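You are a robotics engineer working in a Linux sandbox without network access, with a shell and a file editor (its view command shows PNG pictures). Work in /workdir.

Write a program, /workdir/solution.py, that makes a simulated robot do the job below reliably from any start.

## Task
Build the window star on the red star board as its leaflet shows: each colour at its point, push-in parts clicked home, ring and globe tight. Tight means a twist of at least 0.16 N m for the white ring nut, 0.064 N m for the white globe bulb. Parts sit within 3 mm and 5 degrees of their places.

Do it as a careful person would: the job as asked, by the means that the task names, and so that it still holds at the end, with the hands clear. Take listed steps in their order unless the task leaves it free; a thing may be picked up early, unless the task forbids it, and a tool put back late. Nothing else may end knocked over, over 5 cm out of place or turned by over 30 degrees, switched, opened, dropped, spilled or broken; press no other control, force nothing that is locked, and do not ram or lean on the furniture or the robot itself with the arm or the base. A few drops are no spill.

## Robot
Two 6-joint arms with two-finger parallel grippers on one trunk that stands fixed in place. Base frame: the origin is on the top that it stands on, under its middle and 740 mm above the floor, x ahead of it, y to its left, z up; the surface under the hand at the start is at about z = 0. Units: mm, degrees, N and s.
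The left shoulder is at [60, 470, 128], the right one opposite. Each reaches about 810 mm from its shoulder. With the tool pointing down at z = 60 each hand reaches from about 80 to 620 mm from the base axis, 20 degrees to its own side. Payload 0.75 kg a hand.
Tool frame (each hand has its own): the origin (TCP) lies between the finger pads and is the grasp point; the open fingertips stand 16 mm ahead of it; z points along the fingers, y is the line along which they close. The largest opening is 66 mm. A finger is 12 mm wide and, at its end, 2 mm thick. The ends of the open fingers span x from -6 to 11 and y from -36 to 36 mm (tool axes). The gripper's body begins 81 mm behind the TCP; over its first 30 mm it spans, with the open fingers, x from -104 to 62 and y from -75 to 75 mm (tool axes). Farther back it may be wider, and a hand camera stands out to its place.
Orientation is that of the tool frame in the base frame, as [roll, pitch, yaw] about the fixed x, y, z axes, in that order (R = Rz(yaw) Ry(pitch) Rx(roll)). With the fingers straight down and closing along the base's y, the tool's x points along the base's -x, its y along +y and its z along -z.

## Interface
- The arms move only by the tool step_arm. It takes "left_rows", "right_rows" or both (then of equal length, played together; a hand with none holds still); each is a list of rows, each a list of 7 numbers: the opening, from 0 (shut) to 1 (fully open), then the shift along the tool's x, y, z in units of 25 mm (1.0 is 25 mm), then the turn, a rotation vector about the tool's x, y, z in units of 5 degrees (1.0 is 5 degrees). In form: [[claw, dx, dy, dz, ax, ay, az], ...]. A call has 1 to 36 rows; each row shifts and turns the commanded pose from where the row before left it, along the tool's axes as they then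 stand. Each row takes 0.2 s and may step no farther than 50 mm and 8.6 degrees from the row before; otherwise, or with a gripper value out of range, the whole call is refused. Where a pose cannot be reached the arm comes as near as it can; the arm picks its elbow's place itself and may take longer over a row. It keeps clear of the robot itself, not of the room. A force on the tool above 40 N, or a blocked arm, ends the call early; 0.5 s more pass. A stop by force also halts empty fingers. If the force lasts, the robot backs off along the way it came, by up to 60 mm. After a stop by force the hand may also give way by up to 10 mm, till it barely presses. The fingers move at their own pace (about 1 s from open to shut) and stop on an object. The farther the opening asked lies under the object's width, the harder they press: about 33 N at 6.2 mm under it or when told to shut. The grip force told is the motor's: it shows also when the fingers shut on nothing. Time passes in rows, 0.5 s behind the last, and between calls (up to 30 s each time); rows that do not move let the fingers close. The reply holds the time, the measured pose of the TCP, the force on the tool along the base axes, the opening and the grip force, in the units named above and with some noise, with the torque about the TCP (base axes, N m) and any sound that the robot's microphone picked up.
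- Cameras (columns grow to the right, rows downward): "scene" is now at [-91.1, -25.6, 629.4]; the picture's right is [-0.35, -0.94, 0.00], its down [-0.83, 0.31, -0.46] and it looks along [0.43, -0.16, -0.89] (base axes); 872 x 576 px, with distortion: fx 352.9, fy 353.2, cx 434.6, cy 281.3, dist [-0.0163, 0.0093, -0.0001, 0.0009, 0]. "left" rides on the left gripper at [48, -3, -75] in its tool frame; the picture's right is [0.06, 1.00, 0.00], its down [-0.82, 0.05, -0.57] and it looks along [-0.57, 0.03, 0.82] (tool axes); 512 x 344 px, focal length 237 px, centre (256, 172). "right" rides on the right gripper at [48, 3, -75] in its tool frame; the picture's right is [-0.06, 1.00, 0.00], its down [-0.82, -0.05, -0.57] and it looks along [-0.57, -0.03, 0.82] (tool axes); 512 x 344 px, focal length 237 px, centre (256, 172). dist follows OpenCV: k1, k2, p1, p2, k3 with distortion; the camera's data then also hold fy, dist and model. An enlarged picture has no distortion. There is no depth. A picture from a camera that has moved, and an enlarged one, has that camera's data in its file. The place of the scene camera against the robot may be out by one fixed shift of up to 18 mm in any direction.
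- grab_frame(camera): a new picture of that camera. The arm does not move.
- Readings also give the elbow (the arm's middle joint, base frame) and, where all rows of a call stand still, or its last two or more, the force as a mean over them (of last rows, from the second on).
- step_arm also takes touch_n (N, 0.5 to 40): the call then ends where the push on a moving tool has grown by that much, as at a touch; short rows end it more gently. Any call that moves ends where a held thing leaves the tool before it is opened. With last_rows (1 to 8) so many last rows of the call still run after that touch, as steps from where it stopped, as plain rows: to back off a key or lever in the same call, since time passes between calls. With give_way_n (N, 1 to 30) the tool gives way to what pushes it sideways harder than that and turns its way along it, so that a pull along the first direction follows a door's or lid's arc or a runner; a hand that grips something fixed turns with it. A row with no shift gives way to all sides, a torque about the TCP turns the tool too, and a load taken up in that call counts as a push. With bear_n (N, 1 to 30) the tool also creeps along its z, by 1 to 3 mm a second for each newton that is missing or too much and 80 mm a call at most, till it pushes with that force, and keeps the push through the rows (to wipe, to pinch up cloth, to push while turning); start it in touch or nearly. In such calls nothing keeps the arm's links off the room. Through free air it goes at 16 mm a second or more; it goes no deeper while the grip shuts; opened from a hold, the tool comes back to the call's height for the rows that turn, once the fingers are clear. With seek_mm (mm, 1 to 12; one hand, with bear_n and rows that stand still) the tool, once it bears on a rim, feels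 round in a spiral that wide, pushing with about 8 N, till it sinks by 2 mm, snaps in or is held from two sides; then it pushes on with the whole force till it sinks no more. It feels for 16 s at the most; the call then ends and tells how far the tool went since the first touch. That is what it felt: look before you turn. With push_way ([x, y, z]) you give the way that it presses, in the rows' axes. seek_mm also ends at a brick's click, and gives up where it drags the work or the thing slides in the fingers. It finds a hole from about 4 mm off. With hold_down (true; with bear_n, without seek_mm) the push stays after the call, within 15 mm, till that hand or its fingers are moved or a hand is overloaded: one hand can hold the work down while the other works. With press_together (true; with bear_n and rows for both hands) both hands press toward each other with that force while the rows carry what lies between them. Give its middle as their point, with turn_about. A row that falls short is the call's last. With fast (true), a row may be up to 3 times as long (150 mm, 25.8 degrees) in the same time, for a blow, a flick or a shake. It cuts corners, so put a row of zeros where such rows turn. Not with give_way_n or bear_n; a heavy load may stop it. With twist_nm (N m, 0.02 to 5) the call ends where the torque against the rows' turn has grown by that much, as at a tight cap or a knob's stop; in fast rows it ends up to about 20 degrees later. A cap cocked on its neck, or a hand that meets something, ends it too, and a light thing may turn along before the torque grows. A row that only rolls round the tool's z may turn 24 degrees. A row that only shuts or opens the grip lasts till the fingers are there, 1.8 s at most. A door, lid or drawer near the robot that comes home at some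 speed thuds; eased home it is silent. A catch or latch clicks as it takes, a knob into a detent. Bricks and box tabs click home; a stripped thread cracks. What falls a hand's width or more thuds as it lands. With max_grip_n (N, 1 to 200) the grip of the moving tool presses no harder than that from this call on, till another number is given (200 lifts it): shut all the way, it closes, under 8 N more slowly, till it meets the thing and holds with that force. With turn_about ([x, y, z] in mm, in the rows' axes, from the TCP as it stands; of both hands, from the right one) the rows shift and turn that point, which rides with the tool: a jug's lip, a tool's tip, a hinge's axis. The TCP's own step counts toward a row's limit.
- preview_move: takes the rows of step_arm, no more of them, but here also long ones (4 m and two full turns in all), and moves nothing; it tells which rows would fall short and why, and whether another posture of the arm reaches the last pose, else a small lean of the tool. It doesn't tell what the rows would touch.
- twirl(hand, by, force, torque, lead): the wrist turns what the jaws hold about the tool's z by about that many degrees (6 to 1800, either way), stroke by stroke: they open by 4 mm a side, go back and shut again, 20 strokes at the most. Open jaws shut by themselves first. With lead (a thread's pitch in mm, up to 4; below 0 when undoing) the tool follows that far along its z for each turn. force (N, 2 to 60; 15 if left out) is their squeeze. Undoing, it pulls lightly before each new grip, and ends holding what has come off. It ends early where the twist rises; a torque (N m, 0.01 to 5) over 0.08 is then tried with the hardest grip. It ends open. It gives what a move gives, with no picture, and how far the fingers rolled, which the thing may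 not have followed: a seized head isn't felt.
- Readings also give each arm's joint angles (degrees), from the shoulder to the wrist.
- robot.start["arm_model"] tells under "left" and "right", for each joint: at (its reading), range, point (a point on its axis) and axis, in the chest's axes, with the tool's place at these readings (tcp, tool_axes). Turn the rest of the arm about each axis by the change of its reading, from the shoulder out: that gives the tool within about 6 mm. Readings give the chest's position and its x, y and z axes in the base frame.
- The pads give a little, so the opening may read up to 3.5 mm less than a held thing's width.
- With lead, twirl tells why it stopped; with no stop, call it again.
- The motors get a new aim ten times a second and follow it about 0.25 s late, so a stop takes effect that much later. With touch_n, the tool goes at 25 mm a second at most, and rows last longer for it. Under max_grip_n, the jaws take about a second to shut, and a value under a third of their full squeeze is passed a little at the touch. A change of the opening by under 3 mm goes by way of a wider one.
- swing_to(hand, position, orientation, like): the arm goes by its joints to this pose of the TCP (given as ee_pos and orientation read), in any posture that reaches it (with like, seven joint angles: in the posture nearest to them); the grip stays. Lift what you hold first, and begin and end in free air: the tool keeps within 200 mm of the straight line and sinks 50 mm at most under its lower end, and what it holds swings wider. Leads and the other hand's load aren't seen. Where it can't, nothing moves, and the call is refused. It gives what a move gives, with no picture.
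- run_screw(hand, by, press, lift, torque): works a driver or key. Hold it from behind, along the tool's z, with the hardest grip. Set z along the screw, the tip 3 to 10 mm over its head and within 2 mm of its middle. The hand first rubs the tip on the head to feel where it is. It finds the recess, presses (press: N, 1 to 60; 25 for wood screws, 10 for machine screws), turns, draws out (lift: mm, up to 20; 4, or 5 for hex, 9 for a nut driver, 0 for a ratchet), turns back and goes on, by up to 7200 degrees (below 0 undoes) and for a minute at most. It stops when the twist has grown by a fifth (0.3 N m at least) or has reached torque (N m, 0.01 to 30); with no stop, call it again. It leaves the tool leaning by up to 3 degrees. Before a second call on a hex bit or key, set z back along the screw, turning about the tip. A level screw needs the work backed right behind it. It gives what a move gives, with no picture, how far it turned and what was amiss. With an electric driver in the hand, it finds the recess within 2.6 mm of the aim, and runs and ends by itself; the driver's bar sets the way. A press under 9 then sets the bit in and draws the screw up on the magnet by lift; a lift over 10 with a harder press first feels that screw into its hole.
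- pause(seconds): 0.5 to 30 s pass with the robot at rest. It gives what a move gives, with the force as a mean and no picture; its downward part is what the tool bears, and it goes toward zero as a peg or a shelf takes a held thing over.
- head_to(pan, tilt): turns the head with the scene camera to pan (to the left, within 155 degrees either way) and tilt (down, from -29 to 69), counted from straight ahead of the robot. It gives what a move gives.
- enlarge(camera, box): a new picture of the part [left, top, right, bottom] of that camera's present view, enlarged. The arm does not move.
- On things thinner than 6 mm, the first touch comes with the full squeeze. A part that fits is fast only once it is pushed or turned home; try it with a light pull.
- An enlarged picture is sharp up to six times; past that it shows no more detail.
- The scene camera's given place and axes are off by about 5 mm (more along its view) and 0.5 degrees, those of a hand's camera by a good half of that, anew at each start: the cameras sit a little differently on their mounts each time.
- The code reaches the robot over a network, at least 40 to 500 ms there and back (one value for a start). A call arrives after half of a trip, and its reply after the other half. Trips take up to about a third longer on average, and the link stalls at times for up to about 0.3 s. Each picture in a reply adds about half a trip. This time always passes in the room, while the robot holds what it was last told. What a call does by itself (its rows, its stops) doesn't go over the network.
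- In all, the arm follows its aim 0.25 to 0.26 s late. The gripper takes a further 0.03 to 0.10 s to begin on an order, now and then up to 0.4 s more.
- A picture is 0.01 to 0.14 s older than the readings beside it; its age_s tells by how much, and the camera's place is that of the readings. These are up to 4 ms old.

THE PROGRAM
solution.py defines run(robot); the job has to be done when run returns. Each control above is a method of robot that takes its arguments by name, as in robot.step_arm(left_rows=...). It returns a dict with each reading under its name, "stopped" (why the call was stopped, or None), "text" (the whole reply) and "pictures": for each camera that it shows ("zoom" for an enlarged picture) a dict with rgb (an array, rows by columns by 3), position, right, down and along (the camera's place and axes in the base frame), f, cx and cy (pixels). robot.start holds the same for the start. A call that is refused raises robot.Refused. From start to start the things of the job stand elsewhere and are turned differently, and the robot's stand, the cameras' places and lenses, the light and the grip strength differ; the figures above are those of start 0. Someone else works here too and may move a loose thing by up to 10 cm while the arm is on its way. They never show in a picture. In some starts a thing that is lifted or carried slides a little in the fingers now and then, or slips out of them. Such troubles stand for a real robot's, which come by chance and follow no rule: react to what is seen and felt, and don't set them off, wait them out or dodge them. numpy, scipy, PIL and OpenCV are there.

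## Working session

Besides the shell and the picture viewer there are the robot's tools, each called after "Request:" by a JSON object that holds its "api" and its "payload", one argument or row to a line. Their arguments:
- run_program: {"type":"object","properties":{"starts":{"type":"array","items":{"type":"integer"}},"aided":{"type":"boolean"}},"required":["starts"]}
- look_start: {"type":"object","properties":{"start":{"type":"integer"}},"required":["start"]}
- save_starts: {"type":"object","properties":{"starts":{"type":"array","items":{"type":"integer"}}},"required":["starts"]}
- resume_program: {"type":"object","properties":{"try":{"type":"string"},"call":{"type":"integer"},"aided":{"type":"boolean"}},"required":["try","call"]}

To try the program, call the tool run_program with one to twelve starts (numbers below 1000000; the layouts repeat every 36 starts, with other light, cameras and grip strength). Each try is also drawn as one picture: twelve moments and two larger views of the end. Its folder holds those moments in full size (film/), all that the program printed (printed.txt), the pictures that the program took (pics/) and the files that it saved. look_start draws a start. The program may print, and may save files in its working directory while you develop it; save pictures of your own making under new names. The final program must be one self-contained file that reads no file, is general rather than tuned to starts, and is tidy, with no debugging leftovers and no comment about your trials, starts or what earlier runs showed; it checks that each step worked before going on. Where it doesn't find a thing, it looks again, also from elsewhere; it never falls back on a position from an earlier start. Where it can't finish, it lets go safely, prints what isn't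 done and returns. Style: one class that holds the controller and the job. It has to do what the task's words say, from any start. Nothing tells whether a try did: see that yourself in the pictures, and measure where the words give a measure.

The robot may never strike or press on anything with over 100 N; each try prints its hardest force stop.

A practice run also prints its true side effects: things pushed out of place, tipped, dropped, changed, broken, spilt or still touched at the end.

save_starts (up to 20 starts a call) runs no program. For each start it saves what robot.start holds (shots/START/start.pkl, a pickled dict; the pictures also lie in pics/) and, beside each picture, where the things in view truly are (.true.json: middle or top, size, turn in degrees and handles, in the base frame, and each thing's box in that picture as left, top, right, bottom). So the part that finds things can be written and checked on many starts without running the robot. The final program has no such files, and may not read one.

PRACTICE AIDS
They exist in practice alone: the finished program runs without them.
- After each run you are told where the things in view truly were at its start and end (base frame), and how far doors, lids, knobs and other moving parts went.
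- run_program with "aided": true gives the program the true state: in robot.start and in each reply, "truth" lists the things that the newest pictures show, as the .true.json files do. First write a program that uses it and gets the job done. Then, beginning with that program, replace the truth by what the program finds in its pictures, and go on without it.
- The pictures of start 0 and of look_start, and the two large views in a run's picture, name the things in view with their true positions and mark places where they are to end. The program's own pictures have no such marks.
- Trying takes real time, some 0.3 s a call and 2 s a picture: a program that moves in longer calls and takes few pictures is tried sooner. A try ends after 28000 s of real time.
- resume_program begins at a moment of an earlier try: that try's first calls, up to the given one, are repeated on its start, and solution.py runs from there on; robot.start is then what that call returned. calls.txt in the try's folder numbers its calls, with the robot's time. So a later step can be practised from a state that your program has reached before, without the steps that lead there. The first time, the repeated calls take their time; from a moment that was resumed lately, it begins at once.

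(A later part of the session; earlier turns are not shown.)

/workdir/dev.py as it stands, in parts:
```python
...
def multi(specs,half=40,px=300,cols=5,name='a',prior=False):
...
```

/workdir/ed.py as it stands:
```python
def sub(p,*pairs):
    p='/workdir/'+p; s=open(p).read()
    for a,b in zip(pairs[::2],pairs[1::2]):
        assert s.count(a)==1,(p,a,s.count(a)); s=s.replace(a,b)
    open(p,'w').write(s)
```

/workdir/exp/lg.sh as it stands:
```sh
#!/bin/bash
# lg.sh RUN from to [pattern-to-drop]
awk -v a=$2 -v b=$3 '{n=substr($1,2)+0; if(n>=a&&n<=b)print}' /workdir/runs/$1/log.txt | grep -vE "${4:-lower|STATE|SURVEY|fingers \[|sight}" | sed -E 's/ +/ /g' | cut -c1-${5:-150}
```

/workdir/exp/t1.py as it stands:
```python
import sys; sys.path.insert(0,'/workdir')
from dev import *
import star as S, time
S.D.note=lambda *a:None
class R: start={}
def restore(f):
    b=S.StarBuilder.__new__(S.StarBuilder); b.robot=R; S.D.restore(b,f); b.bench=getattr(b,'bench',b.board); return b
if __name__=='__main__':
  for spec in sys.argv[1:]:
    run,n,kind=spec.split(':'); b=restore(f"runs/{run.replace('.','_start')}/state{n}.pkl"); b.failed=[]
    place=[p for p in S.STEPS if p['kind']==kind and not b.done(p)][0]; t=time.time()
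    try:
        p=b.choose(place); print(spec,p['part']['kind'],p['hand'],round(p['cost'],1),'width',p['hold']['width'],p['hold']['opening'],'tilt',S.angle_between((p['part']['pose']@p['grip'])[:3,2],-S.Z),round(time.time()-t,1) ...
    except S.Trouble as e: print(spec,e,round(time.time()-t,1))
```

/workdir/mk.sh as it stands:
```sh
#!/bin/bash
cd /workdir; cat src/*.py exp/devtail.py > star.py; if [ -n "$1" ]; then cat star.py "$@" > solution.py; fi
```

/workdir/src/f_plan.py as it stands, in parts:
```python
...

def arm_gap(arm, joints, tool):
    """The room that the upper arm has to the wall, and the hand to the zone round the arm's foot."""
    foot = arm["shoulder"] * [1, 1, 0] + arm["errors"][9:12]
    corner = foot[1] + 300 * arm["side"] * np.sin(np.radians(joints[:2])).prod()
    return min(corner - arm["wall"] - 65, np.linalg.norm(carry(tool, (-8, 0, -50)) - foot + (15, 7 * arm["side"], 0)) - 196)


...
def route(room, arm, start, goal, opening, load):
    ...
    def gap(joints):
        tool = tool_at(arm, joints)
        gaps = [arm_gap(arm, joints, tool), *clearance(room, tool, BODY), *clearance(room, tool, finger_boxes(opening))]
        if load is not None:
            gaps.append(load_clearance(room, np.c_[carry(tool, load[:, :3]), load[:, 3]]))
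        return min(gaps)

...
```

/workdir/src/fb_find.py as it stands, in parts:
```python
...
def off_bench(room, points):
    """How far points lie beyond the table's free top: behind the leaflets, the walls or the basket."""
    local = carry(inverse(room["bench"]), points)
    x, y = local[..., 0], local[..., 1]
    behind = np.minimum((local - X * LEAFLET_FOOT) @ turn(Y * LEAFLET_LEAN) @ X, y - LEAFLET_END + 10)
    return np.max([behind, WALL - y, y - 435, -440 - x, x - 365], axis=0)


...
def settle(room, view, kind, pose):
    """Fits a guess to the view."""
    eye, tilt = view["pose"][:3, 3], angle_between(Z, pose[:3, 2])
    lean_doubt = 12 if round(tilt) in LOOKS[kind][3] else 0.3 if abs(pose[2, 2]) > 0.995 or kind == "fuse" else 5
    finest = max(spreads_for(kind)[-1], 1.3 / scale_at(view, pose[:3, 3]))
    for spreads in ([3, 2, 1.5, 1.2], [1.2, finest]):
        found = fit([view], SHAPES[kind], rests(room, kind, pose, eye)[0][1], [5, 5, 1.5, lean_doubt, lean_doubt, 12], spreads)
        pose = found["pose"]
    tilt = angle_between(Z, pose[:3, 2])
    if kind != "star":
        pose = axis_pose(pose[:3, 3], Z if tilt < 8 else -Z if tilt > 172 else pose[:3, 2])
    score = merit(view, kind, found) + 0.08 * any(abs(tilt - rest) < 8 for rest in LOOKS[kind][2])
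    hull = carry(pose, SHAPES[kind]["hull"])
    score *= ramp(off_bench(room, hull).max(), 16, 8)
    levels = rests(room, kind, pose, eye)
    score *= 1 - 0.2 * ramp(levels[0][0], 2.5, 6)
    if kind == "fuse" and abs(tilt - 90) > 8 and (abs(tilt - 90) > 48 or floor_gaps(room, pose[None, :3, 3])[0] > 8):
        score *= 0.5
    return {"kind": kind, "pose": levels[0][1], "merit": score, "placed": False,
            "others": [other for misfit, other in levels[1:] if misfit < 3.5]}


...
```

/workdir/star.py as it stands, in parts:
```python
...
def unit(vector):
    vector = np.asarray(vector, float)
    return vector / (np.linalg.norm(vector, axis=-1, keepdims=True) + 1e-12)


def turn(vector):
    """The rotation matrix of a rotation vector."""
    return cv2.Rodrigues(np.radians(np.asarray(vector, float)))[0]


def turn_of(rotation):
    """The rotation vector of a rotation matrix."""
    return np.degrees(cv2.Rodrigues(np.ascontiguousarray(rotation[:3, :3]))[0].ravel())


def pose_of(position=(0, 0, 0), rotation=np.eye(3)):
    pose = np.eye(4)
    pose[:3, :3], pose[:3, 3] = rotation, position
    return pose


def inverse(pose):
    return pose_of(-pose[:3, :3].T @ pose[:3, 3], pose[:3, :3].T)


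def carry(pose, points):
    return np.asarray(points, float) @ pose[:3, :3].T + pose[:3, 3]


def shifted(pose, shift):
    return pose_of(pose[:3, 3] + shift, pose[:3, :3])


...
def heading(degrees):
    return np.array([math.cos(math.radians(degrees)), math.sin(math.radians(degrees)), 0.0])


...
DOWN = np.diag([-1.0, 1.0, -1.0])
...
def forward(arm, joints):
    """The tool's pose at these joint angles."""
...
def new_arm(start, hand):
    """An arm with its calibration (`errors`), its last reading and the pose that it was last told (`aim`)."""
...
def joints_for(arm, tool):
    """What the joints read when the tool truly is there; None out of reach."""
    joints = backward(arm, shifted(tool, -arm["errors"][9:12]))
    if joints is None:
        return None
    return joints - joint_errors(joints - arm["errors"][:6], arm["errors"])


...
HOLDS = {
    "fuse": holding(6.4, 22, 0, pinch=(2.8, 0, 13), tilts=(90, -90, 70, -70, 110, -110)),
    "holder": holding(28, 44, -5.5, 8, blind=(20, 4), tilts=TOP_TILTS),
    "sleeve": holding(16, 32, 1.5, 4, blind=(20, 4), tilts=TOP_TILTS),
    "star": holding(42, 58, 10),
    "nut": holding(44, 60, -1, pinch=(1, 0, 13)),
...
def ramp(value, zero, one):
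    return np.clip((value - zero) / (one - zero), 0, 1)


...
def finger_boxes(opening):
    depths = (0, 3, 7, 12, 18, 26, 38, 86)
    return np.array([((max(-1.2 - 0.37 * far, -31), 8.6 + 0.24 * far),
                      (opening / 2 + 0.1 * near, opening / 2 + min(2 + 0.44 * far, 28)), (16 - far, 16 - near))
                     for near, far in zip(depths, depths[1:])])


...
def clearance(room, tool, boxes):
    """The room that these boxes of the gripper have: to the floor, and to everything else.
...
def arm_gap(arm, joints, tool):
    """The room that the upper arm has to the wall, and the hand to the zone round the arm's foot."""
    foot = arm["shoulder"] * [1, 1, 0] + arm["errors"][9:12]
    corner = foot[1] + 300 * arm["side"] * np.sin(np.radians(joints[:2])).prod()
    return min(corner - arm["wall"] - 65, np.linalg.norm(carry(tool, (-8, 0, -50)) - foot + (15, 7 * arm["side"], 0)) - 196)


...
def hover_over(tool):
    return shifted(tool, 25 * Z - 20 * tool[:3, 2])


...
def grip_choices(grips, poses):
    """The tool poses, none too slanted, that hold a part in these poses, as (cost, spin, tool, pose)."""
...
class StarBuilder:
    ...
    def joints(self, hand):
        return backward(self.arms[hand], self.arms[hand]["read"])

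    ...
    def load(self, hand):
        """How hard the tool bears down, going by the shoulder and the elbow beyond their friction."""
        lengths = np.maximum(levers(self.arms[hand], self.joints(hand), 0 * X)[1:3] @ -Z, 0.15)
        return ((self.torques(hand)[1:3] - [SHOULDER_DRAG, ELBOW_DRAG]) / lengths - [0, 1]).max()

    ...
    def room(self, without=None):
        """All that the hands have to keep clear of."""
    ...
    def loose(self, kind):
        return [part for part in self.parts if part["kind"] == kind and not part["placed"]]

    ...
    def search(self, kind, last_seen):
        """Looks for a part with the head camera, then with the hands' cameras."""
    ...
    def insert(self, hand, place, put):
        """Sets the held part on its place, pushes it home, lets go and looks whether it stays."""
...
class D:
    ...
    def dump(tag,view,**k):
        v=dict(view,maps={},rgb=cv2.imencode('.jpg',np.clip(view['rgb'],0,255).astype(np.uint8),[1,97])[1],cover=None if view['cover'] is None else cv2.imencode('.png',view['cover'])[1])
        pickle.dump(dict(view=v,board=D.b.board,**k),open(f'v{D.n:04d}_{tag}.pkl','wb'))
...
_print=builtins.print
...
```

```bash
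cd /workdir; python exp/sumlog.py 027 18 19 20 21 22 23 24 25 26 27 28 29 | cut -c1-700; grep -h END runs/027_*/log.txt; grep -c REGRASP runs/027_*/log.txt | tr '\n' ' '
```

```text
18: @567 cup(21 t143/20/35 >) @569 cup(2 t26/11/15) p1 | @731 purple(16 t81/9/4 >) @757 purple(8 t86/31/55) p1! | END 1266s
19: @19 fuse(8 t90/0/0 >) @52 fuse(0 t90/0/0) p-0! | @252 sleeve(19 t96/6/6 >) @276 sleeve(14 t96/34/62) p0! | T:tobeseen @695 yellow(11 t86/24/62) p-0! | @761 blue(19 t85/13/4 >) @786 blue(8 t86/31/55) p0! | END 1328s
20: @183 sleeve(0 t0/0/0) T:whereitwas @195 sleeve(0 t0/0/0) p1! | @525 cup(1 t0/0/0) p19 p19 p19 p-0 | @701 red(18 t76/14/4 >) @729 red(8 t86/31/55) p-0! | END 1167s
21: @53 holder(22 t98/16/12 >) @76 holder(10 t98/36/62) p1! | END 1203s
22: @186 sleeve(15 t0/35/35) p12 p12 p1! | @255 sleeve(20 t96/14/14 >) @280 sleeve(12 t96/34/62) p0! | @791 purple(14 t88/2/4 >) @814 purple(8 t86/31/55) p0! | END 1572s
23: @333 nut(0 t0/0/0) p11 p-1 | @506 cup(4 t0/15/15) p22 p1 | T:atthepart T:atthepart T:atthepart T:atthepart T:atthepart T:atthepart T:atthepart @704 cup(27 t88/54/35) T:whereitwas ABORT
24: @551 cup(4 t0/25/25) p21 p20 p1 | @618 yellow(1 t0/15/15) p0! <pop@652> again:yellow <snap@663> | @778 globe(10 t0/35/35) p8 p-1 | END 1155s
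25: @549 cup(29 t157/34/35 >) @552 cup(2 t23/8/15) p1 | @755 globe(3 t0/25/25) @757 globe(3 t0/25/25) p-0 | END 1378s
26: @236 sleeve(19 t96/14/14 >) @259 sleeve(10 t96/34/62) p0! | END 1085s
27: @699 globe(3 t0/25/25) <thud@700> T:whereitwas @707 globe(8 t70/37/35) p-1 | END 1109s
28: @421 cup(2 t0/15/15) p20 p1 | @583 cup(17 t0/35/35) p21 p21 p1 | END 1211s
29: @173 sleeve(0 t0/0/0) T:whereitwas @185 sleeve(0 t0/0/0) p1! | END 1076s
[896 1266s] END {} {'snap': 12}
[963 1328s] END {} {'snap': 12}
[963 1167s] END {} {'snap': 12}
[865 1203s] END {} {'snap': 12}
[913 1572s] END {} {'snap': 12}
[890 1155s] END {} {'snap': 13, 'pop': 1}
[851 1378s] END {} {'snap': 12}
[841 1085s] END {} {'snap': 12}
[808 1109s] END {} {'snap': 12, 'thud': 1}
[878 1211s] END {} {'snap': 12}
[849 1076s] END {} {'snap': 12}
runs/027_start18/log.txt:1 runs/027_start19/log.txt:0 runs/027_start20/log.txt:0 runs/027_start21/log.txt:0 runs/027_start22/log.txt:0 runs/027_start23/log.txt:0 runs/027_start24/log.txt:0 runs/027_start25/log.txt:0 runs/027_start26/log.txt:0 runs/027_start27/log.txt:0 runs/027_start28/log.txt:0 runs/027_start29/log.txt:0 
```

```bash
cd /workdir && exp/lg.sh 027_start23 560 730 'lower|STATE|push|fingers \[|sight|PRINT' 260 | grep -v "\[\]$" | head -40
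```

```text
[568 754s] last [-1.69 0.39 -2.78] 4.31
[571 758s] grip 36.0 [-1.57 0. 2.35 -0.28 -0.18 0.3 ] err [-2.2 -0.1 1.8] tilt 0/0
[574 764s] held [ 0.43 -0.11 -0.36 0.03 -0. 0.01] 0.69 err [-0.3 -0.9 0.6] tilt 3/3
[574 764s] mouth [-1.35 0.16 -0.02] 0.83 66.72
[588 779s] PRESSED cup 0 0.91 0
[592 782s] look cup [ 0.75 0.56 1.71 -0.02 -0.13 0. ] 0.89 err [-0.6 -0.3 1.7] tilt 0/0
[592 782s] TROUBLE cup no hand can get at the part
[600 792s] SURVEY 20 orange [ 217 -329 27] m1.35 t0; yellow [ 396 -580 27] m1.28 t0; purple [ 292 -257 38] m1.23 t0; blue [ 330 -464 38] m1.18 t0; red [ 237 -148 38] m1.16 t0; globe [ 298 -520 41] m1.13 t0; cup [ 181 -537 7] m1.09 t0
[601 792s] follow [ 1.25 -0.86 -0.04 0.03 -0.46 -0.53] 0.57 2.17
[601 792s] TROUBLE cup no hand can get at the part
[605 792s] SURVEY 20 orange [ 217 -329 27] m1.28 t0; yellow [ 396 -580 27] m1.28 t0; purple [ 292 -257 38] m1.21 t0; blue [ 330 -464 38] m1.18 t0; red [ 237 -148 38] m1.16 t0; globe [ 298 -520 41] m1.09 t0; cup [ 181 -537 7] m0.97 t0
[606 792s] follow [ 1.27 -0.86 -0.07 0.03 -0.46 -0.53] 0.57 2.19
[606 792s] TROUBLE cup no hand can get at the part
[610 792s] SURVEY 20 orange [ 217 -329 27] m1.35 t0; yellow [ 396 -580 27] m1.28 t0; purple [ 292 -257 38] m1.27 t0; blue [ 330 -464 38] m1.18 t0; red [ 237 -148 38] m1.17 t0; globe [ 298 -520 41] m1.09 t0; cup [ 181 -537 7] m0.89 t0
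[611 792s] follow [ 1.26 -0.86 -0.08 0.03 -0.46 -0.53] 0.58 2.18
[623 821s] round cup [ 469.82 -249.66 25. ] [(np.float64(0.64), array([ 498.37, -109.48, 27.32]), '')]
[625 826s] round cup [ 168.32 -578.29 25. ] [(np.float64(1.11), array([ 181.53, -537.09, 7. ]), 'err [ 1.3 -0.4 0. ] tilt 0/0')]
[625 826s] TROUBLE cup no hand can get at the part
[637 831s] SURVEY 20 orange [ 217 -329 27] m1.31 t0; yellow [ 396 -580 27] m1.29 t0; purple [ 292 -257 38] m1.25 t0; blue [ 330 -464 38] m1.20 t0; red [ 237 -148 38] m1.17 t0; globe [ 298 -520 41] m1.10 t0; cup [ 181 -537 7] m0.77 t0
[638 831s] follow [ 1.32 -0.87 -0.13 0.02 -0.44 -0.54] 0.57 2.25
[646 849s] round cup [ 318.31 -578.97 25. ] [(np.float64(0.77), array([ 179.75, -537.18, 7. ]), 'err [-0.5 -0.5 0. ] tilt 0/0')]
[650 854s] round cup [ 469.82 -249.66 25. ] [(np.float64(0.57), array([ 491.6 , -110.25, 27.39]), '')]
[652 859s] round cup [ 168.32 -578.29 25. ] [(np.float64(1.13), array([ 181.42, -536.72, 7. ]), 'err [ 1.2 -0.1 0. ] tilt 0/0')]
[652 859s] TROUBLE cup no hand can get at the part
[664 864s] SURVEY 20 orange [ 217 -329 27] m1.31 t0; yellow [ 396 -580 27] m1.30 t0; purple [ 292 -257 38] m1.26 t0; blue [ 330 -465 38] m1.20 t0; red [ 237 -148 38] m1.13 t0; globe [ 298 -520 41] m1.11 t0; cup [ 181 -537 7] m0.68 t0
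[665 864s] follow [ 1.39 -0.88 -0.24 0.01 -0.47 -0.54] 0.58 2.31
[677 888s] round cup [ 469.82 -249.66 25. ] [(np.float64(0.65), array([ 498.65, -109.53, 27.33]), ''), (np.float64(0.63), array([ 399.39, -199.72, 58.5 ]), '')]
[679 893s] round cup [ 168.32 -578.29 25. ] [(np.float64(1.14), array([ 181.72, -537.11, 7. ]), 'err [ 1.5 -0.5 0. ] tilt 0/0')]
[679 893s] TROUBLE cup no hand can get at the part
[691 898s] SURVEY 20 orange [ 217 -329 27] m1.32 t0; yellow [ 396 -580 27] m1.30 t0; purple [ 292 -257 38] m1.26 t0; blue [ 330 -464 38] m1.20 t0; red [ 237 -148 38] m1.14 t0; globe [ 298 -520 41] m1.11 t0; cup [ -2 -56 19] m0.83 t92+
[692 898s] follow [ 1.39 -0.88 -0.23 0. -0.47 -0.54] 0.58 2.31
[692 898s] TROUBLE cup no hand can get at the part
[703 898s] SURVEY 20 orange [ 217 -329 27] m1.31 t0; yellow [ 396 -580 27] m1.27 t0; purple [ 292 -257 38] m1.24 t0; blue [ 330 -464 38] m1.21 t0; red [ 237 -148 38] m1.16 t0; globe [ 298 -520 41] m1.09 t0; cup [ 2 -56 19] m0.74 t88
[704 898s] follow [ 1.27 -0.86 -0.08 0.03 -0.46 -0.53] 0.58 2.18
[704 898s] PLAN cup right 27.47 [ 1.8 -56.09 18.5 ] tilts 88 54 35 open 52 rest None merit 0.74 0
[706 930s] look cup [ 25.75 28.71 2.16 -3.24 -0.8 -24.93] -0.51 
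[706 930s] TROUBLE cup the part is not where it was
[722 942s] SURVEY 20 orange [ 217 -329 27] m1.33 t0; yellow [ 396 -580 27] m1.29 t0; purple [ 292 -257 38] m1.26 t0; blue [ 330 -465 38] m1.22 t0; red [ 237 -148 38] m1.15 t0; globe [ 298 -520 41] m1.10 t0; cup [ 4 -56 19] m0.63 t88+
[723 942s] follow [ 1.36 -0.88 -0.21 0.01 -0.48 -0.53] 0.58 2.28
[725 954s] round cup [ 1.8 -56.09 25. ] [(np.float64(0.69), array([-20.34, -52.55, 18.41]), ''), (np.float64(0.56), array([-19.76, 57.58, 7. ]), '')]
```

```bash
cd /workdir && cat > exp/t4.py <<'E'
import sys; sys.path.insert(0,'/workdir/exp')
from t1 import *
b=restore('runs/027_start23/state600.pkl'); b.failed=[]
cup=b.loose('cup')[0]; arm=b.arms['right']; room=b.room(cup)
print(cup['pose'][:3,3],b.board[:3,3],arm['errors'][9:12],arm['wall'],arm['range'])
rows=[]
for tilt,grips in S.HOLDS['cup']['grips'].items():
    for cost,spin,tool,pose in S.grip_choices(grips,[cup['pose']]):
        j=S.joints_for(arm,tool)
        if j is None: continue
        spare=np.minimum(j-arm['range'][:,0],arm['range'][:,1]-j)
        gap=S.arm_gap(arm,j,tool); body=S.clearance(room,tool,S.BODY); fing=S.clearance(room,tool,S.finger_boxes(52))
        h=S.hover_over(tool); jh=S.joints_for(arm,h); sh=np.minimum(jh-arm['range'][:,0],arm['range'][:,1]-jh).min()
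        rows.append((min(spare.min()-5,sh-5,gap,min(body)-5,fing[0]+2.5,fing[1]),tilt,spin,j.round(),round(spare.min()),round(sh),round(gap),np.round(body),np.round(fing,1)))
for r in sorted(rows,key=lambda r:-r[0])[:14]: print(round(r[0],1),*r[1:])
E
python exp/t4.py
```

```text
[ 181.05 -537.33    7.  ] [370.51 -99.21   0.  ] [  2.63 -15.51   2.78] -659.5994163732348 [[-175.  175.]
 [-104.   70.]
 [   2.  178.]
 [-175.  175.]
 [-105.  126.]
 [-175.  175.]]
-3.1 -35 336 [-23.   4. 140.  -2.  69.   0.] 38 43 -3 [22.  2.] [2.1 5.7]
-7.9 -35 348 [-17.   4. 140.  -6.  68.  -3.] 38 42 -3 [11. -3.] [ 2.1 14.3]
-9.1 -25 336 [-23.  -4. 145.  -3.  62.   0.] 33 37 -9 [41. 18.] [ 2.7 16.7]
-9.2 -25 348 [-18.  -5. 146.  -6.  62.  -4.] 32 37 -9 [41.  4.] [ 2.7 14.2]
-9.8 45 156 [ -23.   11.  136.   -2.   76. -180.] -5 -5 -10 [19. -2.] [1.9 5.1]
-9.9 45 168 [-16.  11. 136.  -7.  76. 177.] -2 -2 -10 [16.  7.] [ 1.9 14. ]
-10.3 -25 324 [-28.  -5. 146.   1.  62.   5.] 32 37 -10 [52. -4.] [ 2.7 13.9]
-10.5 -25 0 [-13.  -5. 146.  -9.  61.  -9.] 32 37 -10 [41. -4.] [2.7 8.3]
-11.7 55 168 [-16.  19. 131.  -7.  83. 178.] -3 -2 -4 [-1. -7.] [-0.4 10.8]
-12.3 -45 348 [-16.  13. 135.  -6.  75.  -3.] 43 41 2 [-7. -6.] [-2.8  7.4]
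-12.3 55 204 [  5.  17. 136. -19.  79. 171.] 4 6 -12 [-2. -4.] [1.2 1.2]
-12.9 -25 12 [ -8.  -6. 147. -12.  61. -14.] 31 35 -13 [41. -5.] [2.7 2.5]
-14.3 55 180 [ -9.  19. 132. -11.  82. 175.] 0 0 -5 [-2. -9.] [1.7 8.7]
-15.2 62 168 [-16.  25. 128.  -7.  87. 178.] -3 -3 0 [ -4. -10.] [-0.  12.4]
```

```bash
cd /workdir && ls -t exp | head -40; ls -d runs/023*; tail -40 runs/023_start*/solution.py; ls runs/023_start*/; head -c 1500 runs/023_start*/log.txt
```

```text
t4.py
t3.py
snapload.py
fusez.py
res1.py
t2.py
t1.py
gripstat.py
cap.py
drop.py
plan1.py
devtail.py
e13.py
band3.py
lg.sh
band2.py
band.py
show.py
pops.py
sumlog.py
plan2.py
held1.py
resid.py
fails.py
none.py
det1.py
e12.py
e11.py
e10.py
e9.py
stiff2.py
e8.py
prof2.py
prof.py
e7.py
e4.py
e2.py
e6a.py
e6.py
geo2.py
runs/023_start12
        t=D.true(kind,pose); return '' if t is None else f"err {(pose[:3,3]-t[0]).round(1)} tilt {angle_between(Z,pose[:3,2]):.0f}/{t[1]['tilt']}"
    @staticmethod
    def near(kind,pose):
        t=D.true(kind,pose); return '' if t is None else f"T {[int(x) for x in t[1]['centre']]} {t[1]['tilt']} {t[1]['yaw']:.0f}"
    @staticmethod
    def dump(tag,view,**k):
        v=dict(view,maps={},rgb=cv2.imencode('.jpg',np.clip(view['rgb'],0,255).astype(np.uint8),[1,97])[1],cover=None if view['cover'] is None else cv2.imencode('.png',view['cover'])[1])
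        pickle.dump(dict(view=v,board=D.b.board,**k),open(f'v{D.n:04d}_{tag}.pkl','wb'))
    @staticmethod
    def restore(b,path):
        b.__dict__.update(pickle.load(open(path,'rb'))); old=b.__dict__.pop('_steps',[]); [p.update(place=STEPS[[q is p['place'] for q in old].index(True)]) for p in b.parts if 'place' in p]; D.b=b; D.last_truth=b.robot.start.get('truth') or b.reading.get('truth') or []; D.n=int(re.findall(r'state(\d+)',path)[0])
    @staticmethod
    def parts(b):
        D.note('SURVEY',len(b.parts),'; '.join(f"{p['kind']} {p['pose'][:3,3].round().astype(int)} m{p['merit']:.2f} t{angle_between(Z,p['pose'][:3,2]):.0f}{'+'*len(p['others'])}" for p in b.parts if not p['placed']))
        D.state(b,'survey')

import builtins, traceback
_print=builtins.print
def dev_run(robot,body=lambda robot:StarBuilder(robot).build()):
    global print
    print=lambda *a:D.note('PRINT',*a)
    try: body(robot)
    except Abort: _print('ABORT')
    except Exception: _print(traceback.format_exc()[-600:]); D.note('CRASH',traceback.format_exc())
run=dev_run
def run(robot):
    arm=new_arm(robot.start,'right'); P=arm['read']; out=[]
    rng=np.random.default_rng(0)
    t0=time.time()
    for i in range(700):
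        r=rng.uniform(70,260); a=rng.uniform(-40,110); z=rng.uniform(15,130)
        tool=pose_of(arm['shoulder']*[1,1,0]+heading(a)*r+Z*z, turn(Z*rng.uniform(0,360))@turn(Y*rng.choice([0,0,15,-15,25,-25,35,-35]))@DOWN)
        q=backward(arm,tool)
        if strain(arm,q)==math.inf: continue
        st=inverse(P)@tool
        try: rep=robot.preview_move(right_rows=[np.r_[1,st[:3,3]/25,turn_of(st)/5].tolist()])
        except robot.Refused as e: rep={'text':'REF '+str(e)}
        out.append((tool,q,{k:v for k,v in rep.items() if k!='pictures'}))
        if time.time()-t0>240: break
    pickle.dump(out,open('prev.pkl','wb')); print(len(out))
calls.txt
film
film.png
pics
prev.pkl
printed.txt
solution.pyhead: cannot open 'runs/023_start*/log.txt' for reading: No such file or directory
```

```bash
cd /workdir && cat > exp/t5.py <<'E'
import sys; sys.path.insert(0,'/workdir')
from dev import *
import star as S, re
from collections import Counter
d=pickle.load(open('runs/023_start12/prev.pkl','rb'))
print(len(d)); 
for k,v in Counter(re.sub(r'-?[\d.]+','N',x[2]['text'])[:330] for x in d).most_common(8): print(v,k)
print([x[2] for x in d if 'short' in x[2]['text'] or 'itself' in x[2]['text']][0])
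E
python exp/t5.py | cut -c1-900
```

```text
649
367 every row is in reach
170 right hand would fall short: row N (row N: the arm would meet the robot's body; short by N mm and N degrees; no clear posture reaches the last pose from here)
58 right hand would fall short: row N (row N: the arm would meet the robot's body; short by N mm and N degrees; no clear posture reaches the last pose from here; it does with the tool turned by [N, N, N] degrees about the base axes)
36 right hand would fall short: row N (row N: joint N at its end (N is at the shoulder); short by N mm and N degrees; another posture of the arm reaches the last pose)
11 right hand would fall short: row N (row N: joint N at its end (N is at the shoulder); short by N mm and N degrees; no clear posture reaches the last pose from here; it does with the tool turned by [N, N, N] degrees about the base axes)
3 right hand would fall short: row N (row N: joint N at its end (N is at the shoulder); short by N mm and N degrees; no clear posture reaches the last pose from here)
3 right hand would fall short: row N (row N: the arm would meet the robot's body; short by N mm and N degrees; another posture of the arm reaches the last pose)
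1 right hand would fall short: row N (row N: the arm can't take that pose from this posture; short by N mm and N degrees; no clear posture reaches the last pose from here)
{'stopped': None, 'text': 'right hand would fall short: row 1 (row 1: joint 6 at its end (1 is at the shoulder); short by 70.0 mm and 35.0 degrees; another posture of the arm reaches the last pose)', 'right hand would fall short': 'row 1 (row 1: joint 6 at its end (1 is at the shoulder); short by 70.0 mm and 35.0 degrees; another posture of the arm reaches the last pose)', 'truth': [{'name': 'gold star', 'centre': [401.0, 236.0, 19.0], 'size': [224.0, 213.0, 16.0], 'yaw': -90.0, 'tilt': 0, 'foot_top_z': [11.0, 27.0]}, {'name': 'silver reflector cup', 'centre': [227.0, -523.0, 13.0], 'size': [38.0, 37.0, 14.0], 'yaw': 22.0, 'tilt': 30, 'foot_top_z': [-5.0, 31.0]}, {'name': 'silver reflector cup', 'centre': [322.0, -509.0, 18.0], 'size': [38.0, 37.0, 14.0], 'yaw': -67.0, 'tilt': 0, 'foot_top_z': [11.0, 25.0]}, {'name': 'silver reflector cup', 'centre': [177.0, -307.0, 7.0], 'size': [38.0, 
```

```bash
cd /workdir && cat > exp/e14.py <<'E'
def run(robot):
    arm=new_arm(robot.start,'right'); P=arm['read']; out=[]
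    for a in (-35,-22,0,20,45,80):
      for tilt in (0,25,35,45,55):
        for z,side,flip,claw in ((18,0,0,.8),(18,0,0,.2),(18,0,180,.8),(18,25,0,.8),(18,-25,0,.8),(40,0,0,.8)):
            R=turn(Z*(a+side))@turn(Y*tilt)@DOWN@turn(Z*flip*.94)
            A,B=[pose_of(arm['shoulder']*[1,1,0]+heading(a)*r+Z*z,R) for r in (230,80)]
            rows=[]
            for s,e in ((P,A),(A,B)):
                st=inverse(s)@e; rows.append(np.r_[claw,st[:3,3]/25,turn_of(st)/5].tolist())
            try: text=robot.preview_move(right_rows=rows)['text']
            except robot.Refused as e: text='REF '+str(e)
            out.append((a,tilt,z,side,flip,claw,B,text))
    pickle.dump(out,open('prev.pkl','wb')); _print(len(out))
E
./mk.sh exp/e14.py
```

```text
(no output)
```

Request:
{"api": "run_program", "payload": {
  "starts": [23,3],
  "aided": true
}}

```text
start 23: the program ran to its end; ended at 30 s after 180 calls; force stops 0; side effects: none; picture: runs/028_start23/film.png
truly, at the start (base frame, mm): gold star middle [404.0, 210.0, 19.0], turned -90.0 degrees; silver reflector cup middle [185.0, -523.0, 7.0], turned -22.0 degrees; silver reflector cup middle [507.0, -555.0, 7.0], turned -31.0 degrees; silver reflector cup middle [416.0, -336.0, 18.0], turned -120.0 degrees; silver reflector cup middle [197.0, -378.0, 7.0], turned -117.0 degrees; silver reflector cup middle [458.0, -430.0, 18.0], turned 103.0 degrees; glass fuse middle [242.0, 189.0, 14.0], turned 37.0 degrees; white lamp holder middle [272.0, -569.0, 25.0], turned 19.0 degrees; white ring nut middle [275.0, -423.0, 17.0], turned -73.0 degrees; white globe bulb middle [302.0, -505.0, 41.0], turned 60.0 degrees; green lamp sleeve middle [177.0, -210.0, 20.0], turned -15.0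 degrees; yellow push-in bulb middle [400.0, -565.0, 27.0], turned 75.0 degrees; green lamp sleeve middle [371.0, -523.0, 31.0], turned -166.0 degrees; red push-in bulb middle [240.0, -134.0, 38.0], turned -46.0 degrees; green lamp sleeve middle [219.0, -436.0, 20.0], turned 70.0 degrees; blue push-in bulb middle [334.0, -450.0, 38.0], turned -70.0 degrees
truly, at the end (base frame, mm): gold star middle [404.0, 210.0, 19.0], turned -90.0 degrees; silver reflector cup middle [185.0, -523.0, 7.0], turned -22.0 degrees; silver reflector cup middle [507.0, -555.0, 7.0], turned -31.0 degrees; silver reflector cup middle [416.0, -336.0, 18.0], turned -120.0 degrees; silver reflector cup middle [197.0, -378.0, 7.0], turned -117.0 degrees; silver reflector cup middle [458.0, -430.0, 18.0], turned 103.0 degrees; glass fuse middle [242.0, 189.0, 14.0], turned 37.0 degrees; white lamp holder middle [272.0, -569.0, 25.0], turned 19.0 degrees; white ring nut middle [275.0, -423.0, 17.0], turned -73.0 degrees; white globe bulb middle [302.0, -505.0, 41.0], turned 60.0 degrees; green lamp sleeve middle [177.0, -210.0, 20.0], turned -15.0 degrees; yellow push-in bulb middle [400.0, -565.0, 27.0], turned 75.0 degrees; green lamp sleeve middle [371.0, -523.0, 31.0], turned -166.0 degrees; red push-in bulb middle [240.0, -134.0, 38.0], turned -46.0 degrees; green lamp sleeve middle [219.0, -436.0, 20.0], turned 70.0 degrees; blue push-in bulb middle [334.0, -450.0, 38.0], turned -70.0 degrees
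180

start 3: the program ran to its end; ended at 28 s after 180 calls; force stops 0; side effects: none; picture: runs/028_start3/film.png
truly, at the start (base frame, mm): gold star middle [404.0, 210.0, 19.0], turned -90.0 degrees; silver reflector cup middle [230.0, -522.0, 14.0], turned -166.0 degrees; silver reflector cup middle [211.0, -191.0, 7.0], turned 142.0 degrees; silver reflector cup middle [309.0, -526.0, 18.0], turned 26.0 degrees; silver reflector cup middle [209.0, -322.0, 7.0], turned -77.0 degrees; silver reflector cup middle [299.0, -430.0, 18.0], turned 8.0 degrees; glass fuse middle [213.0, 25.0, 3.0], turned 44.0 degrees; white lamp holder middle [335.0, -365.0, 36.0], turned -29.0 degrees; white ring nut middle [109.0, -298.0, 6.0], turned 102.0 degrees; white globe bulb middle [508.0, -422.0, 41.0], turned 75.0 degrees; green lamp sleeve middle [393.0, -332.0, 31.0], turned 118.0 degrees; yellow push-in bulb middle [268.0, -374.0, 38.0], turned -119.0 degrees; green lamp sleeve middle [327.0, -289.0, 31.0], turned -173.0 degrees; red push-in bulb middle [495.0, -512.0, 38.0], turned -153.0 degrees; green lamp sleeve middle [217.0, -252.0, 20.0], turned -58.0 degrees; blue push-in bulb middle [430.0, -241.0, 38.0], turned 79.0 degrees
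truly, at the end (base frame, mm): gold star middle [404.0, 210.0, 19.0], turned -90.0 degrees; silver reflector cup middle [230.0, -522.0, 14.0], turned -166.0 degrees; silver reflector cup middle [211.0, -191.0, 7.0], turned 142.0 degrees; silver reflector cup middle [309.0, -526.0, 18.0], turned 26.0 degrees; silver reflector cup middle [209.0, -322.0, 7.0], turned -77.0 degrees; silver reflector cup middle [299.0, -430.0, 18.0], turned 8.0 degrees; glass fuse middle [213.0, 25.0, 3.0], turned 44.0 degrees; white lamp holder middle [335.0, -365.0, 36.0], turned -29.0 degrees; white ring nut middle [109.0, -298.0, 6.0], turned 102.0 degrees; white globe bulb middle [508.0, -422.0, 41.0], turned 75.0 degrees; green lamp sleeve middle [393.0, -332.0, 31.0], turned 118.0 degrees; yellow push-in bulb middle [268.0, -374.0, 38.0], turned -119.0 degrees; green lamp sleeve middle [327.0, -289.0, 31.0], turned -173.0 degrees; red push-in bulb middle [495.0, -512.0, 38.0], turned -153.0 degrees; green lamp sleeve middle [217.0, -252.0, 20.0], turned -58.0 degrees; blue push-in bulb middle [430.0, -241.0, 38.0], turned 79.0 degrees
180
```

```bash
cd /workdir && cat > exp/t6.py <<'E'
import sys; sys.path.insert(0,'/workdir')
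from dev import *
import star as S, re
d=pickle.load(open('runs/028_start23/prev.pkl','rb')); d2=pickle.load(open('runs/028_start3/prev.pkl','rb'))
def r_of(t):
    m=re.search(r'row 2: ([^;]*); short by ([\d.]+) mm',t)
    return ('%3d'%(80+float(m[2]))+('' if 'body' in m[1] else 'j')+('!' if 'row 1' in t else '')) if m else t[:6]
def model(x):
    for r in range(80,260):
        T=S.shifted(x[6],S.heading(x[0])*(r-80))
        if np.linalg.norm(S.carry(T,(-8,0,-50))-[45,-477,0])>196: return r
for i in range(0,len(d),6):
    print(d[i][:2],' | '.join(f"{r_of(x[7])} {r_of(y[7])} m{model(x)}" for x,y in zip(d[i:i+6],d2[i:i+6])))
print(d[0][7]); print(d[14][7])
E
python exp/t6.py
```

```text
(-35, 0) 132 134 m167 | 132 134 m167 | right  right  m183 | 154 155 m168 | 156 155 m168 | 130 130 m158
(-35, 25) 114 115 m150 | 114 115 m150 | right  right  m162 | 132 132 m151 | 132 133 m153 | 121 123 m141
(-35, 35) 114 112 m145 | 114 112 m145 | right  right  m155 | 130 130 m146 | 130 130 m149 | 124 126 m137
(-35, 45) 111 111 m141 | 111 111 m141 | right  right  m149 | 128 127 m143 | 128 128 m145 | 127 127 m134
(-35, 55) 110 110 m138 | 110 110 m138 | right  right  m144 | 126 127 m140 | 127 127 m143 | 128 127 m132
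(-22, 0) 137 138 m165 | 137 138 m165 | right  right  m181 | 148 149 m165 | 159 160 m166 | 138 135 m155
(-22, 25) 119 118 m147 | 119 118 m147 | right  right  m159 | 126 126 m149 | 136 137 m150 | 126 127 m138
(-22, 35) 117 116 m142 | 117 116 m142 | right  right  m152 | 123 123 m144 | 134 135 m146 | 129 129 m134
(-22, 45) 115 115 m138 | 115 115 m138 | right  right  m146 | 120 120 m140 | 131 131 m142 | 131 131 m131
(-22, 55) 112 113 m135 | 112 113 m135 | right  right  m141 | 119 119 m137 | 131 131 m140 | 131 130 m129
(0, 0) 136 135 m161 | 136 135 m161 | 156 155 m177 | 155 155 m162 | 158 158 m162 | 134 132 m151
(0, 25) 116 116 m144 | 116 116 m144 | 121 120 m156 | 131 132 m145 | 135 135 m146 | 122 122 m135
(0, 35) 114 114 m138 | 114 114 m138 | 119 119 m149 | 129 130 m141 | 133 133 m142 | 125 124 m131
(0, 45) 112 111 m134 | 112 111 m134 | 116 116 m143 | 126 129 m137 | 129 130 m138 | 127 127 m128
(0, 55) 109 110 m132 | 109 110 m132 | 115 115 m138 | 126 126 m134 | 128 128 m136 | 127 127 m126
(20, 0) 134 135 m160 | 134 135 m160 | 157 156 m176 | 156 156 m161 | 147 147 m161 | 130 131 m150
(20, 25) 116 116 m142 | 116 116 m142 | 120 120 m154 | 134 134 m144 | 126 126 m145 | 122 124 m134
(20, 35) 113 114 m137 | 113 114 m137 | 118 118 m147 | 132 133 m140 | 121 122 m140 | 125 127 m129
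(20, 45) 112 113 m133 | 112 113 m133 | 118 118 m141 | 130 130 m136 | 119 119 m136 | 127 128 m126
(20, 55) 111 112 m130 | 111 112 m130 | 117 117 m136 | 129 129 m133 | 118 118 m134 | 128 128 m124
(45, 0) 134 134 m161 | 134 134 m161 | 155 155 m176 | 151 151 m162 | 155 156 m161 | 128 128 m151
(45, 25) 116 116 m143 | 116 116 m143 | 112 113 m155 | 127 128 m146 | 133 134 m145 | 122 122 m135
(45, 35) 113 114 m138 | 113 114 m138 | 110 112 m148 | 124 126 m141 | 130 131 m140 | 126 126 m130
(45, 45) 111 113 m134 | 111 113 m134 | 111 111 m142 | 123 124 m138 | 128 130 m136 | 127 127 m127
(45, 55) 111 112 m131 | 111 112 m131 | 108 109 m137 | 121 122 m135 | 127 128 m134 | 128 128 m125
(80, 0) 133 133 m166 | 133 133 m166 | 159 158 m182 | 151 153 m167 | 151 152 m167 | 132 132 m157
(80, 25) 113 115 m149 | 113 115 m149 | 116 118 m161 | 130 132 m152 | 128 129 m150 | 120 121 m140
(80, 35) 110 110 m144 | 110 110 m144 | 114 115 m154 | 128 130 m147 | 127 127 m145 | 122 123 m136
(80, 45) 107 109 m140 | 107 109 m140 | 113 114 m148 | 127 128 m144 | 124 125 m141 | 122 123 m133
(80, 55) 106 108 m137 | 106 108 m137 | 112 112 m143 | 123 125 m141 | 122 123 m139 | 122 123 m131
right hand would fall short: row 2 (row 2: the arm would meet the robot's body; short by 52.0 mm and 0.0 degrees; no clear posture reaches the last pose from here)
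right hand would fall short: row 1, 2 (row 1: joint 6 at its end (1 is at the shoulder); short by 40.0 mm and 15.0 degrees; no clear posture reaches the last pose from here)
```

```bash
cd /workdir && cat > exp/t7.py <<'E'
import sys; sys.path.insert(0,'/workdir')
from dev import *
import star as S, re
def g1(T): return np.linalg.norm(S.carry(T,(-8,0,-50))-[45,-477,0])-196
def g2(T):
    out=(T[:3,3]-[60,-470,0])*[1,1,0]; _,side,lean=S.unit(out)@T[:3,:3]
    return np.linalg.norm(out)-113-.55*T[2,3]-48*abs(side)-100*max(.4+lean,0)
G=[]
for x in pickle.load(open('runs/028_start23/prev.pkl','rb')):
    m=re.search(r'row 2: ([^;]*); short by ([\d.]+) mm',x[7])
    if m:
        T=S.shifted(x[6],S.heading(x[0])*float(m[2])); G.append((g1(T),g2(T)))
G=np.array(G); print(np.percentile(G,[0,10,50,90,100],axis=0))
d=pickle.load(open('runs/023_start12/prev.pkl','rb'))
A=np.array([(g1(T),g2(T),'body' in r['text'],float(re.search(r'short by ([\d.]+)',r['text']+'short by 0')[1])) for T,q,r in d if 'joint' not in r['text']])
print(A[(A[:,2]==1)&(A[:,:2].max(1)>0)].round())
print(np.sort(A[(A[:,2]==0)][:,:2].max(1))[:30].round())
E
python exp/t7.py
```

```text
[[-40.66 -47.  ]
 [-30.35 -28.9 ]
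 [-18.42 -13.19]
 [ -5.41  -7.9 ]
 [  3.94  -3.9 ]]
[[  13.  -95.    1.   12.]
 [   6. -121.    1.   11.]
 [   1.  -38.    1.    9.]
 [   3. -134.    1.    4.]
 [  14. -116.    1.    4.]
 [   9. -128.    1.    6.]
 [   5.  -90.    1.    3.]
 [   2.  -69.    1.   37.]
 [   9.  -75.    1.   11.]
 [  14.  -38.    1.   45.]
 [   5. -152.    1.    8.]
 [  27.  -48.    1.    5.]
 [   4. -118.    1.    6.]
 [   1. -160.    1.   52.]
 [   1.  -59.    1.    9.]
 [   2. -163.    1.   13.]
 [   4.  -43.    1.   69.]
 [  12.  -26.    1.    4.]
 [   2.  -51.    1.    8.]
 [   9.  -97.    1.   18.]
 [  19.  -27.    1.   68.]
 [   5. -129.    1.    3.]
 [   1. -182.    1.   11.]
 [   8. -109.    1.   23.]
 [   1. -125.    1.    5.]
 [   6.  -36.    1.    7.]]
[-54. -14.  -5.   1.   1.   3.   3.   4.   5.   6.   6.   8.   8.   9.   9.   9.   9.   9.   9.   9.   9.  10.  10.  11.  11.  11.  12.  12.  12.  13.]
```

```bash
cd /workdir && python - <<'E'
from ed import sub
sub('src/f_plan.py','''def arm_gap(arm, joints, tool):
    """The room that the upper arm has to the wall, and the hand to the zone round the arm's foot."""
    foot = arm["shoulder"] * [1, 1, 0] + arm["errors"][9:12]
    corner = foot[1] + 300 * arm["side"] * np.sin(np.radians(joints[:2])).prod()
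    return min(corner - arm["wall"] - 65, np.linalg.norm(carry(tool, (-8, 0, -50)) - foot + (15, 7 * arm["side"], 0)) - 196)
''','''def arm_gap(arm, joints):
    """The room that the upper arm has to the wall, and the hand to the zone that the robot keeps round the arm's foot.

    A hand that leans straight away from the foot may come nearer than others.
    """
    tool = shifted(forward(arm, joints), -arm["shoulder"] * [1, 1, 0])
    _, askew, outward = unit(tool[:3, 3] * [1, 1, 0]) @ tool[:3, :3]
    leaning = math.hypot(*tool[:2, 3]) - 113 - 0.55 * tool[2, 3] - 48 * abs(askew) - 100 * max(0.4 + outward, 0)
    anyhow = np.linalg.norm(carry(tool, (-8, 0, -50)) + (15, 7 * arm["side"], 0)) - 202
    corner = arm["shoulder"][1] + arm["errors"][10] + 300 * arm["side"] * np.sin(np.radians(joints[:2])).prod()
    return min(corner - arm["wall"] - 65, max(leaning, anyhow))
''','arm_gap(arm, joints, tool)\n','arm_gap(arm, joints)\n','[arm_gap(arm, joints, tool),','[arm_gap(arm, joints),')
sub('src/fb_find.py','''    score *= ramp(off_bench(room, hull).max(), 16, 8)
''','''    score *= ramp(off_bench(room, hull).max(), 16, 8) * ramp(np.linalg.norm(pose[:2, 3]), 70, 85)
''')
E
./mk.sh; python exp/t1.py 027.23:600:cup; cat exp/plan1.py; python -c "
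from dev import *
multi('027.23:0706_look 027.23:0601_follow',half=100,px=500,cols=4)
"
```

```text
027.23:600:cup cup right 8.7 width 37 52 tilt 25.00010468953781 0.3
import sys,time,os; sys.path[:0]=['/workdir']; os.chdir('/workdir/tmp')
from dev import *
import star as S, collections
class R: pass
for s in sys.argv[1:]:
    f=f'/workdir/data/p{s}.pkl'
    d=survey(s)
    if not os.path.exists(f):
        room=dict(board=d['board'],deck=23); P=[]
        for i,v in enumerate(d['views']):
            sure=[p for p in P if p['merit']>.88]; need=collections.Counter(q['kind'] for q in S.STEPS)-collections.Counter(q['kind'] for q in sure)
            P=S.distinct(P+S.find_parts(room,v,[k for k in need if (k=='star')==(i==0)],sure))
        pickle.dump(P,open(f,'wb'))
    P=pickle.load(open(f,'rb')); r=R(); r.start=pickle.load(open(f'/workdir/shots/{s}/start.pkl','rb')); b=S.StarBuilder(r); b.board=d['board']
    need=collections.Counter(q['kind'] for q in S.STEPS)
    for p in P:
        need[p['kind']]-=1
        if need[p['kind']]>=0 or p['merit']>.88: b.parts.append(p)
    off=d['board'][:3,3]-[373.3,-84.7,0]
    for a in b.arms.values(): a['errors'][9:12]=off
    b.arms['right']['wall']=S.carry(b.board,(-350,S.WALL,0))[1]
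    out=[]; T=time.time()
    for place in S.STEPS:
        for k in range(4):
            if not b.loose(place['kind']): out.append('NO '+place['kind']); break
            t=time.time()
            try: plan=b.choose(place)
            except S.Trouble as e: out.append(f"FAIL {place['kind']}"); break
            part=plan['part']; tl=[round(S.angle_between(a[:3,2],-S.Z)) for a in (-part['pose'],part['pose']@plan['grip'],plan['put'])]
            if plan['cost']>6 or plan['hand']=='left': out.append(f"{part['kind']}{plan['hold']['opening']}:{plan['hand'][0]}{plan['cost']:.0f}{tl}{'>' if plan['rest'] is not None else ''}({time.time()-t:.0f}s)")
            if plan['rest'] is None: part.update(placed=True,place=place,pose=plan['goal']); break
            part['pose']=plan['rest']
    print(s,f'{time.time()-T:.0f}s',' '.join(out),flush=True)
```

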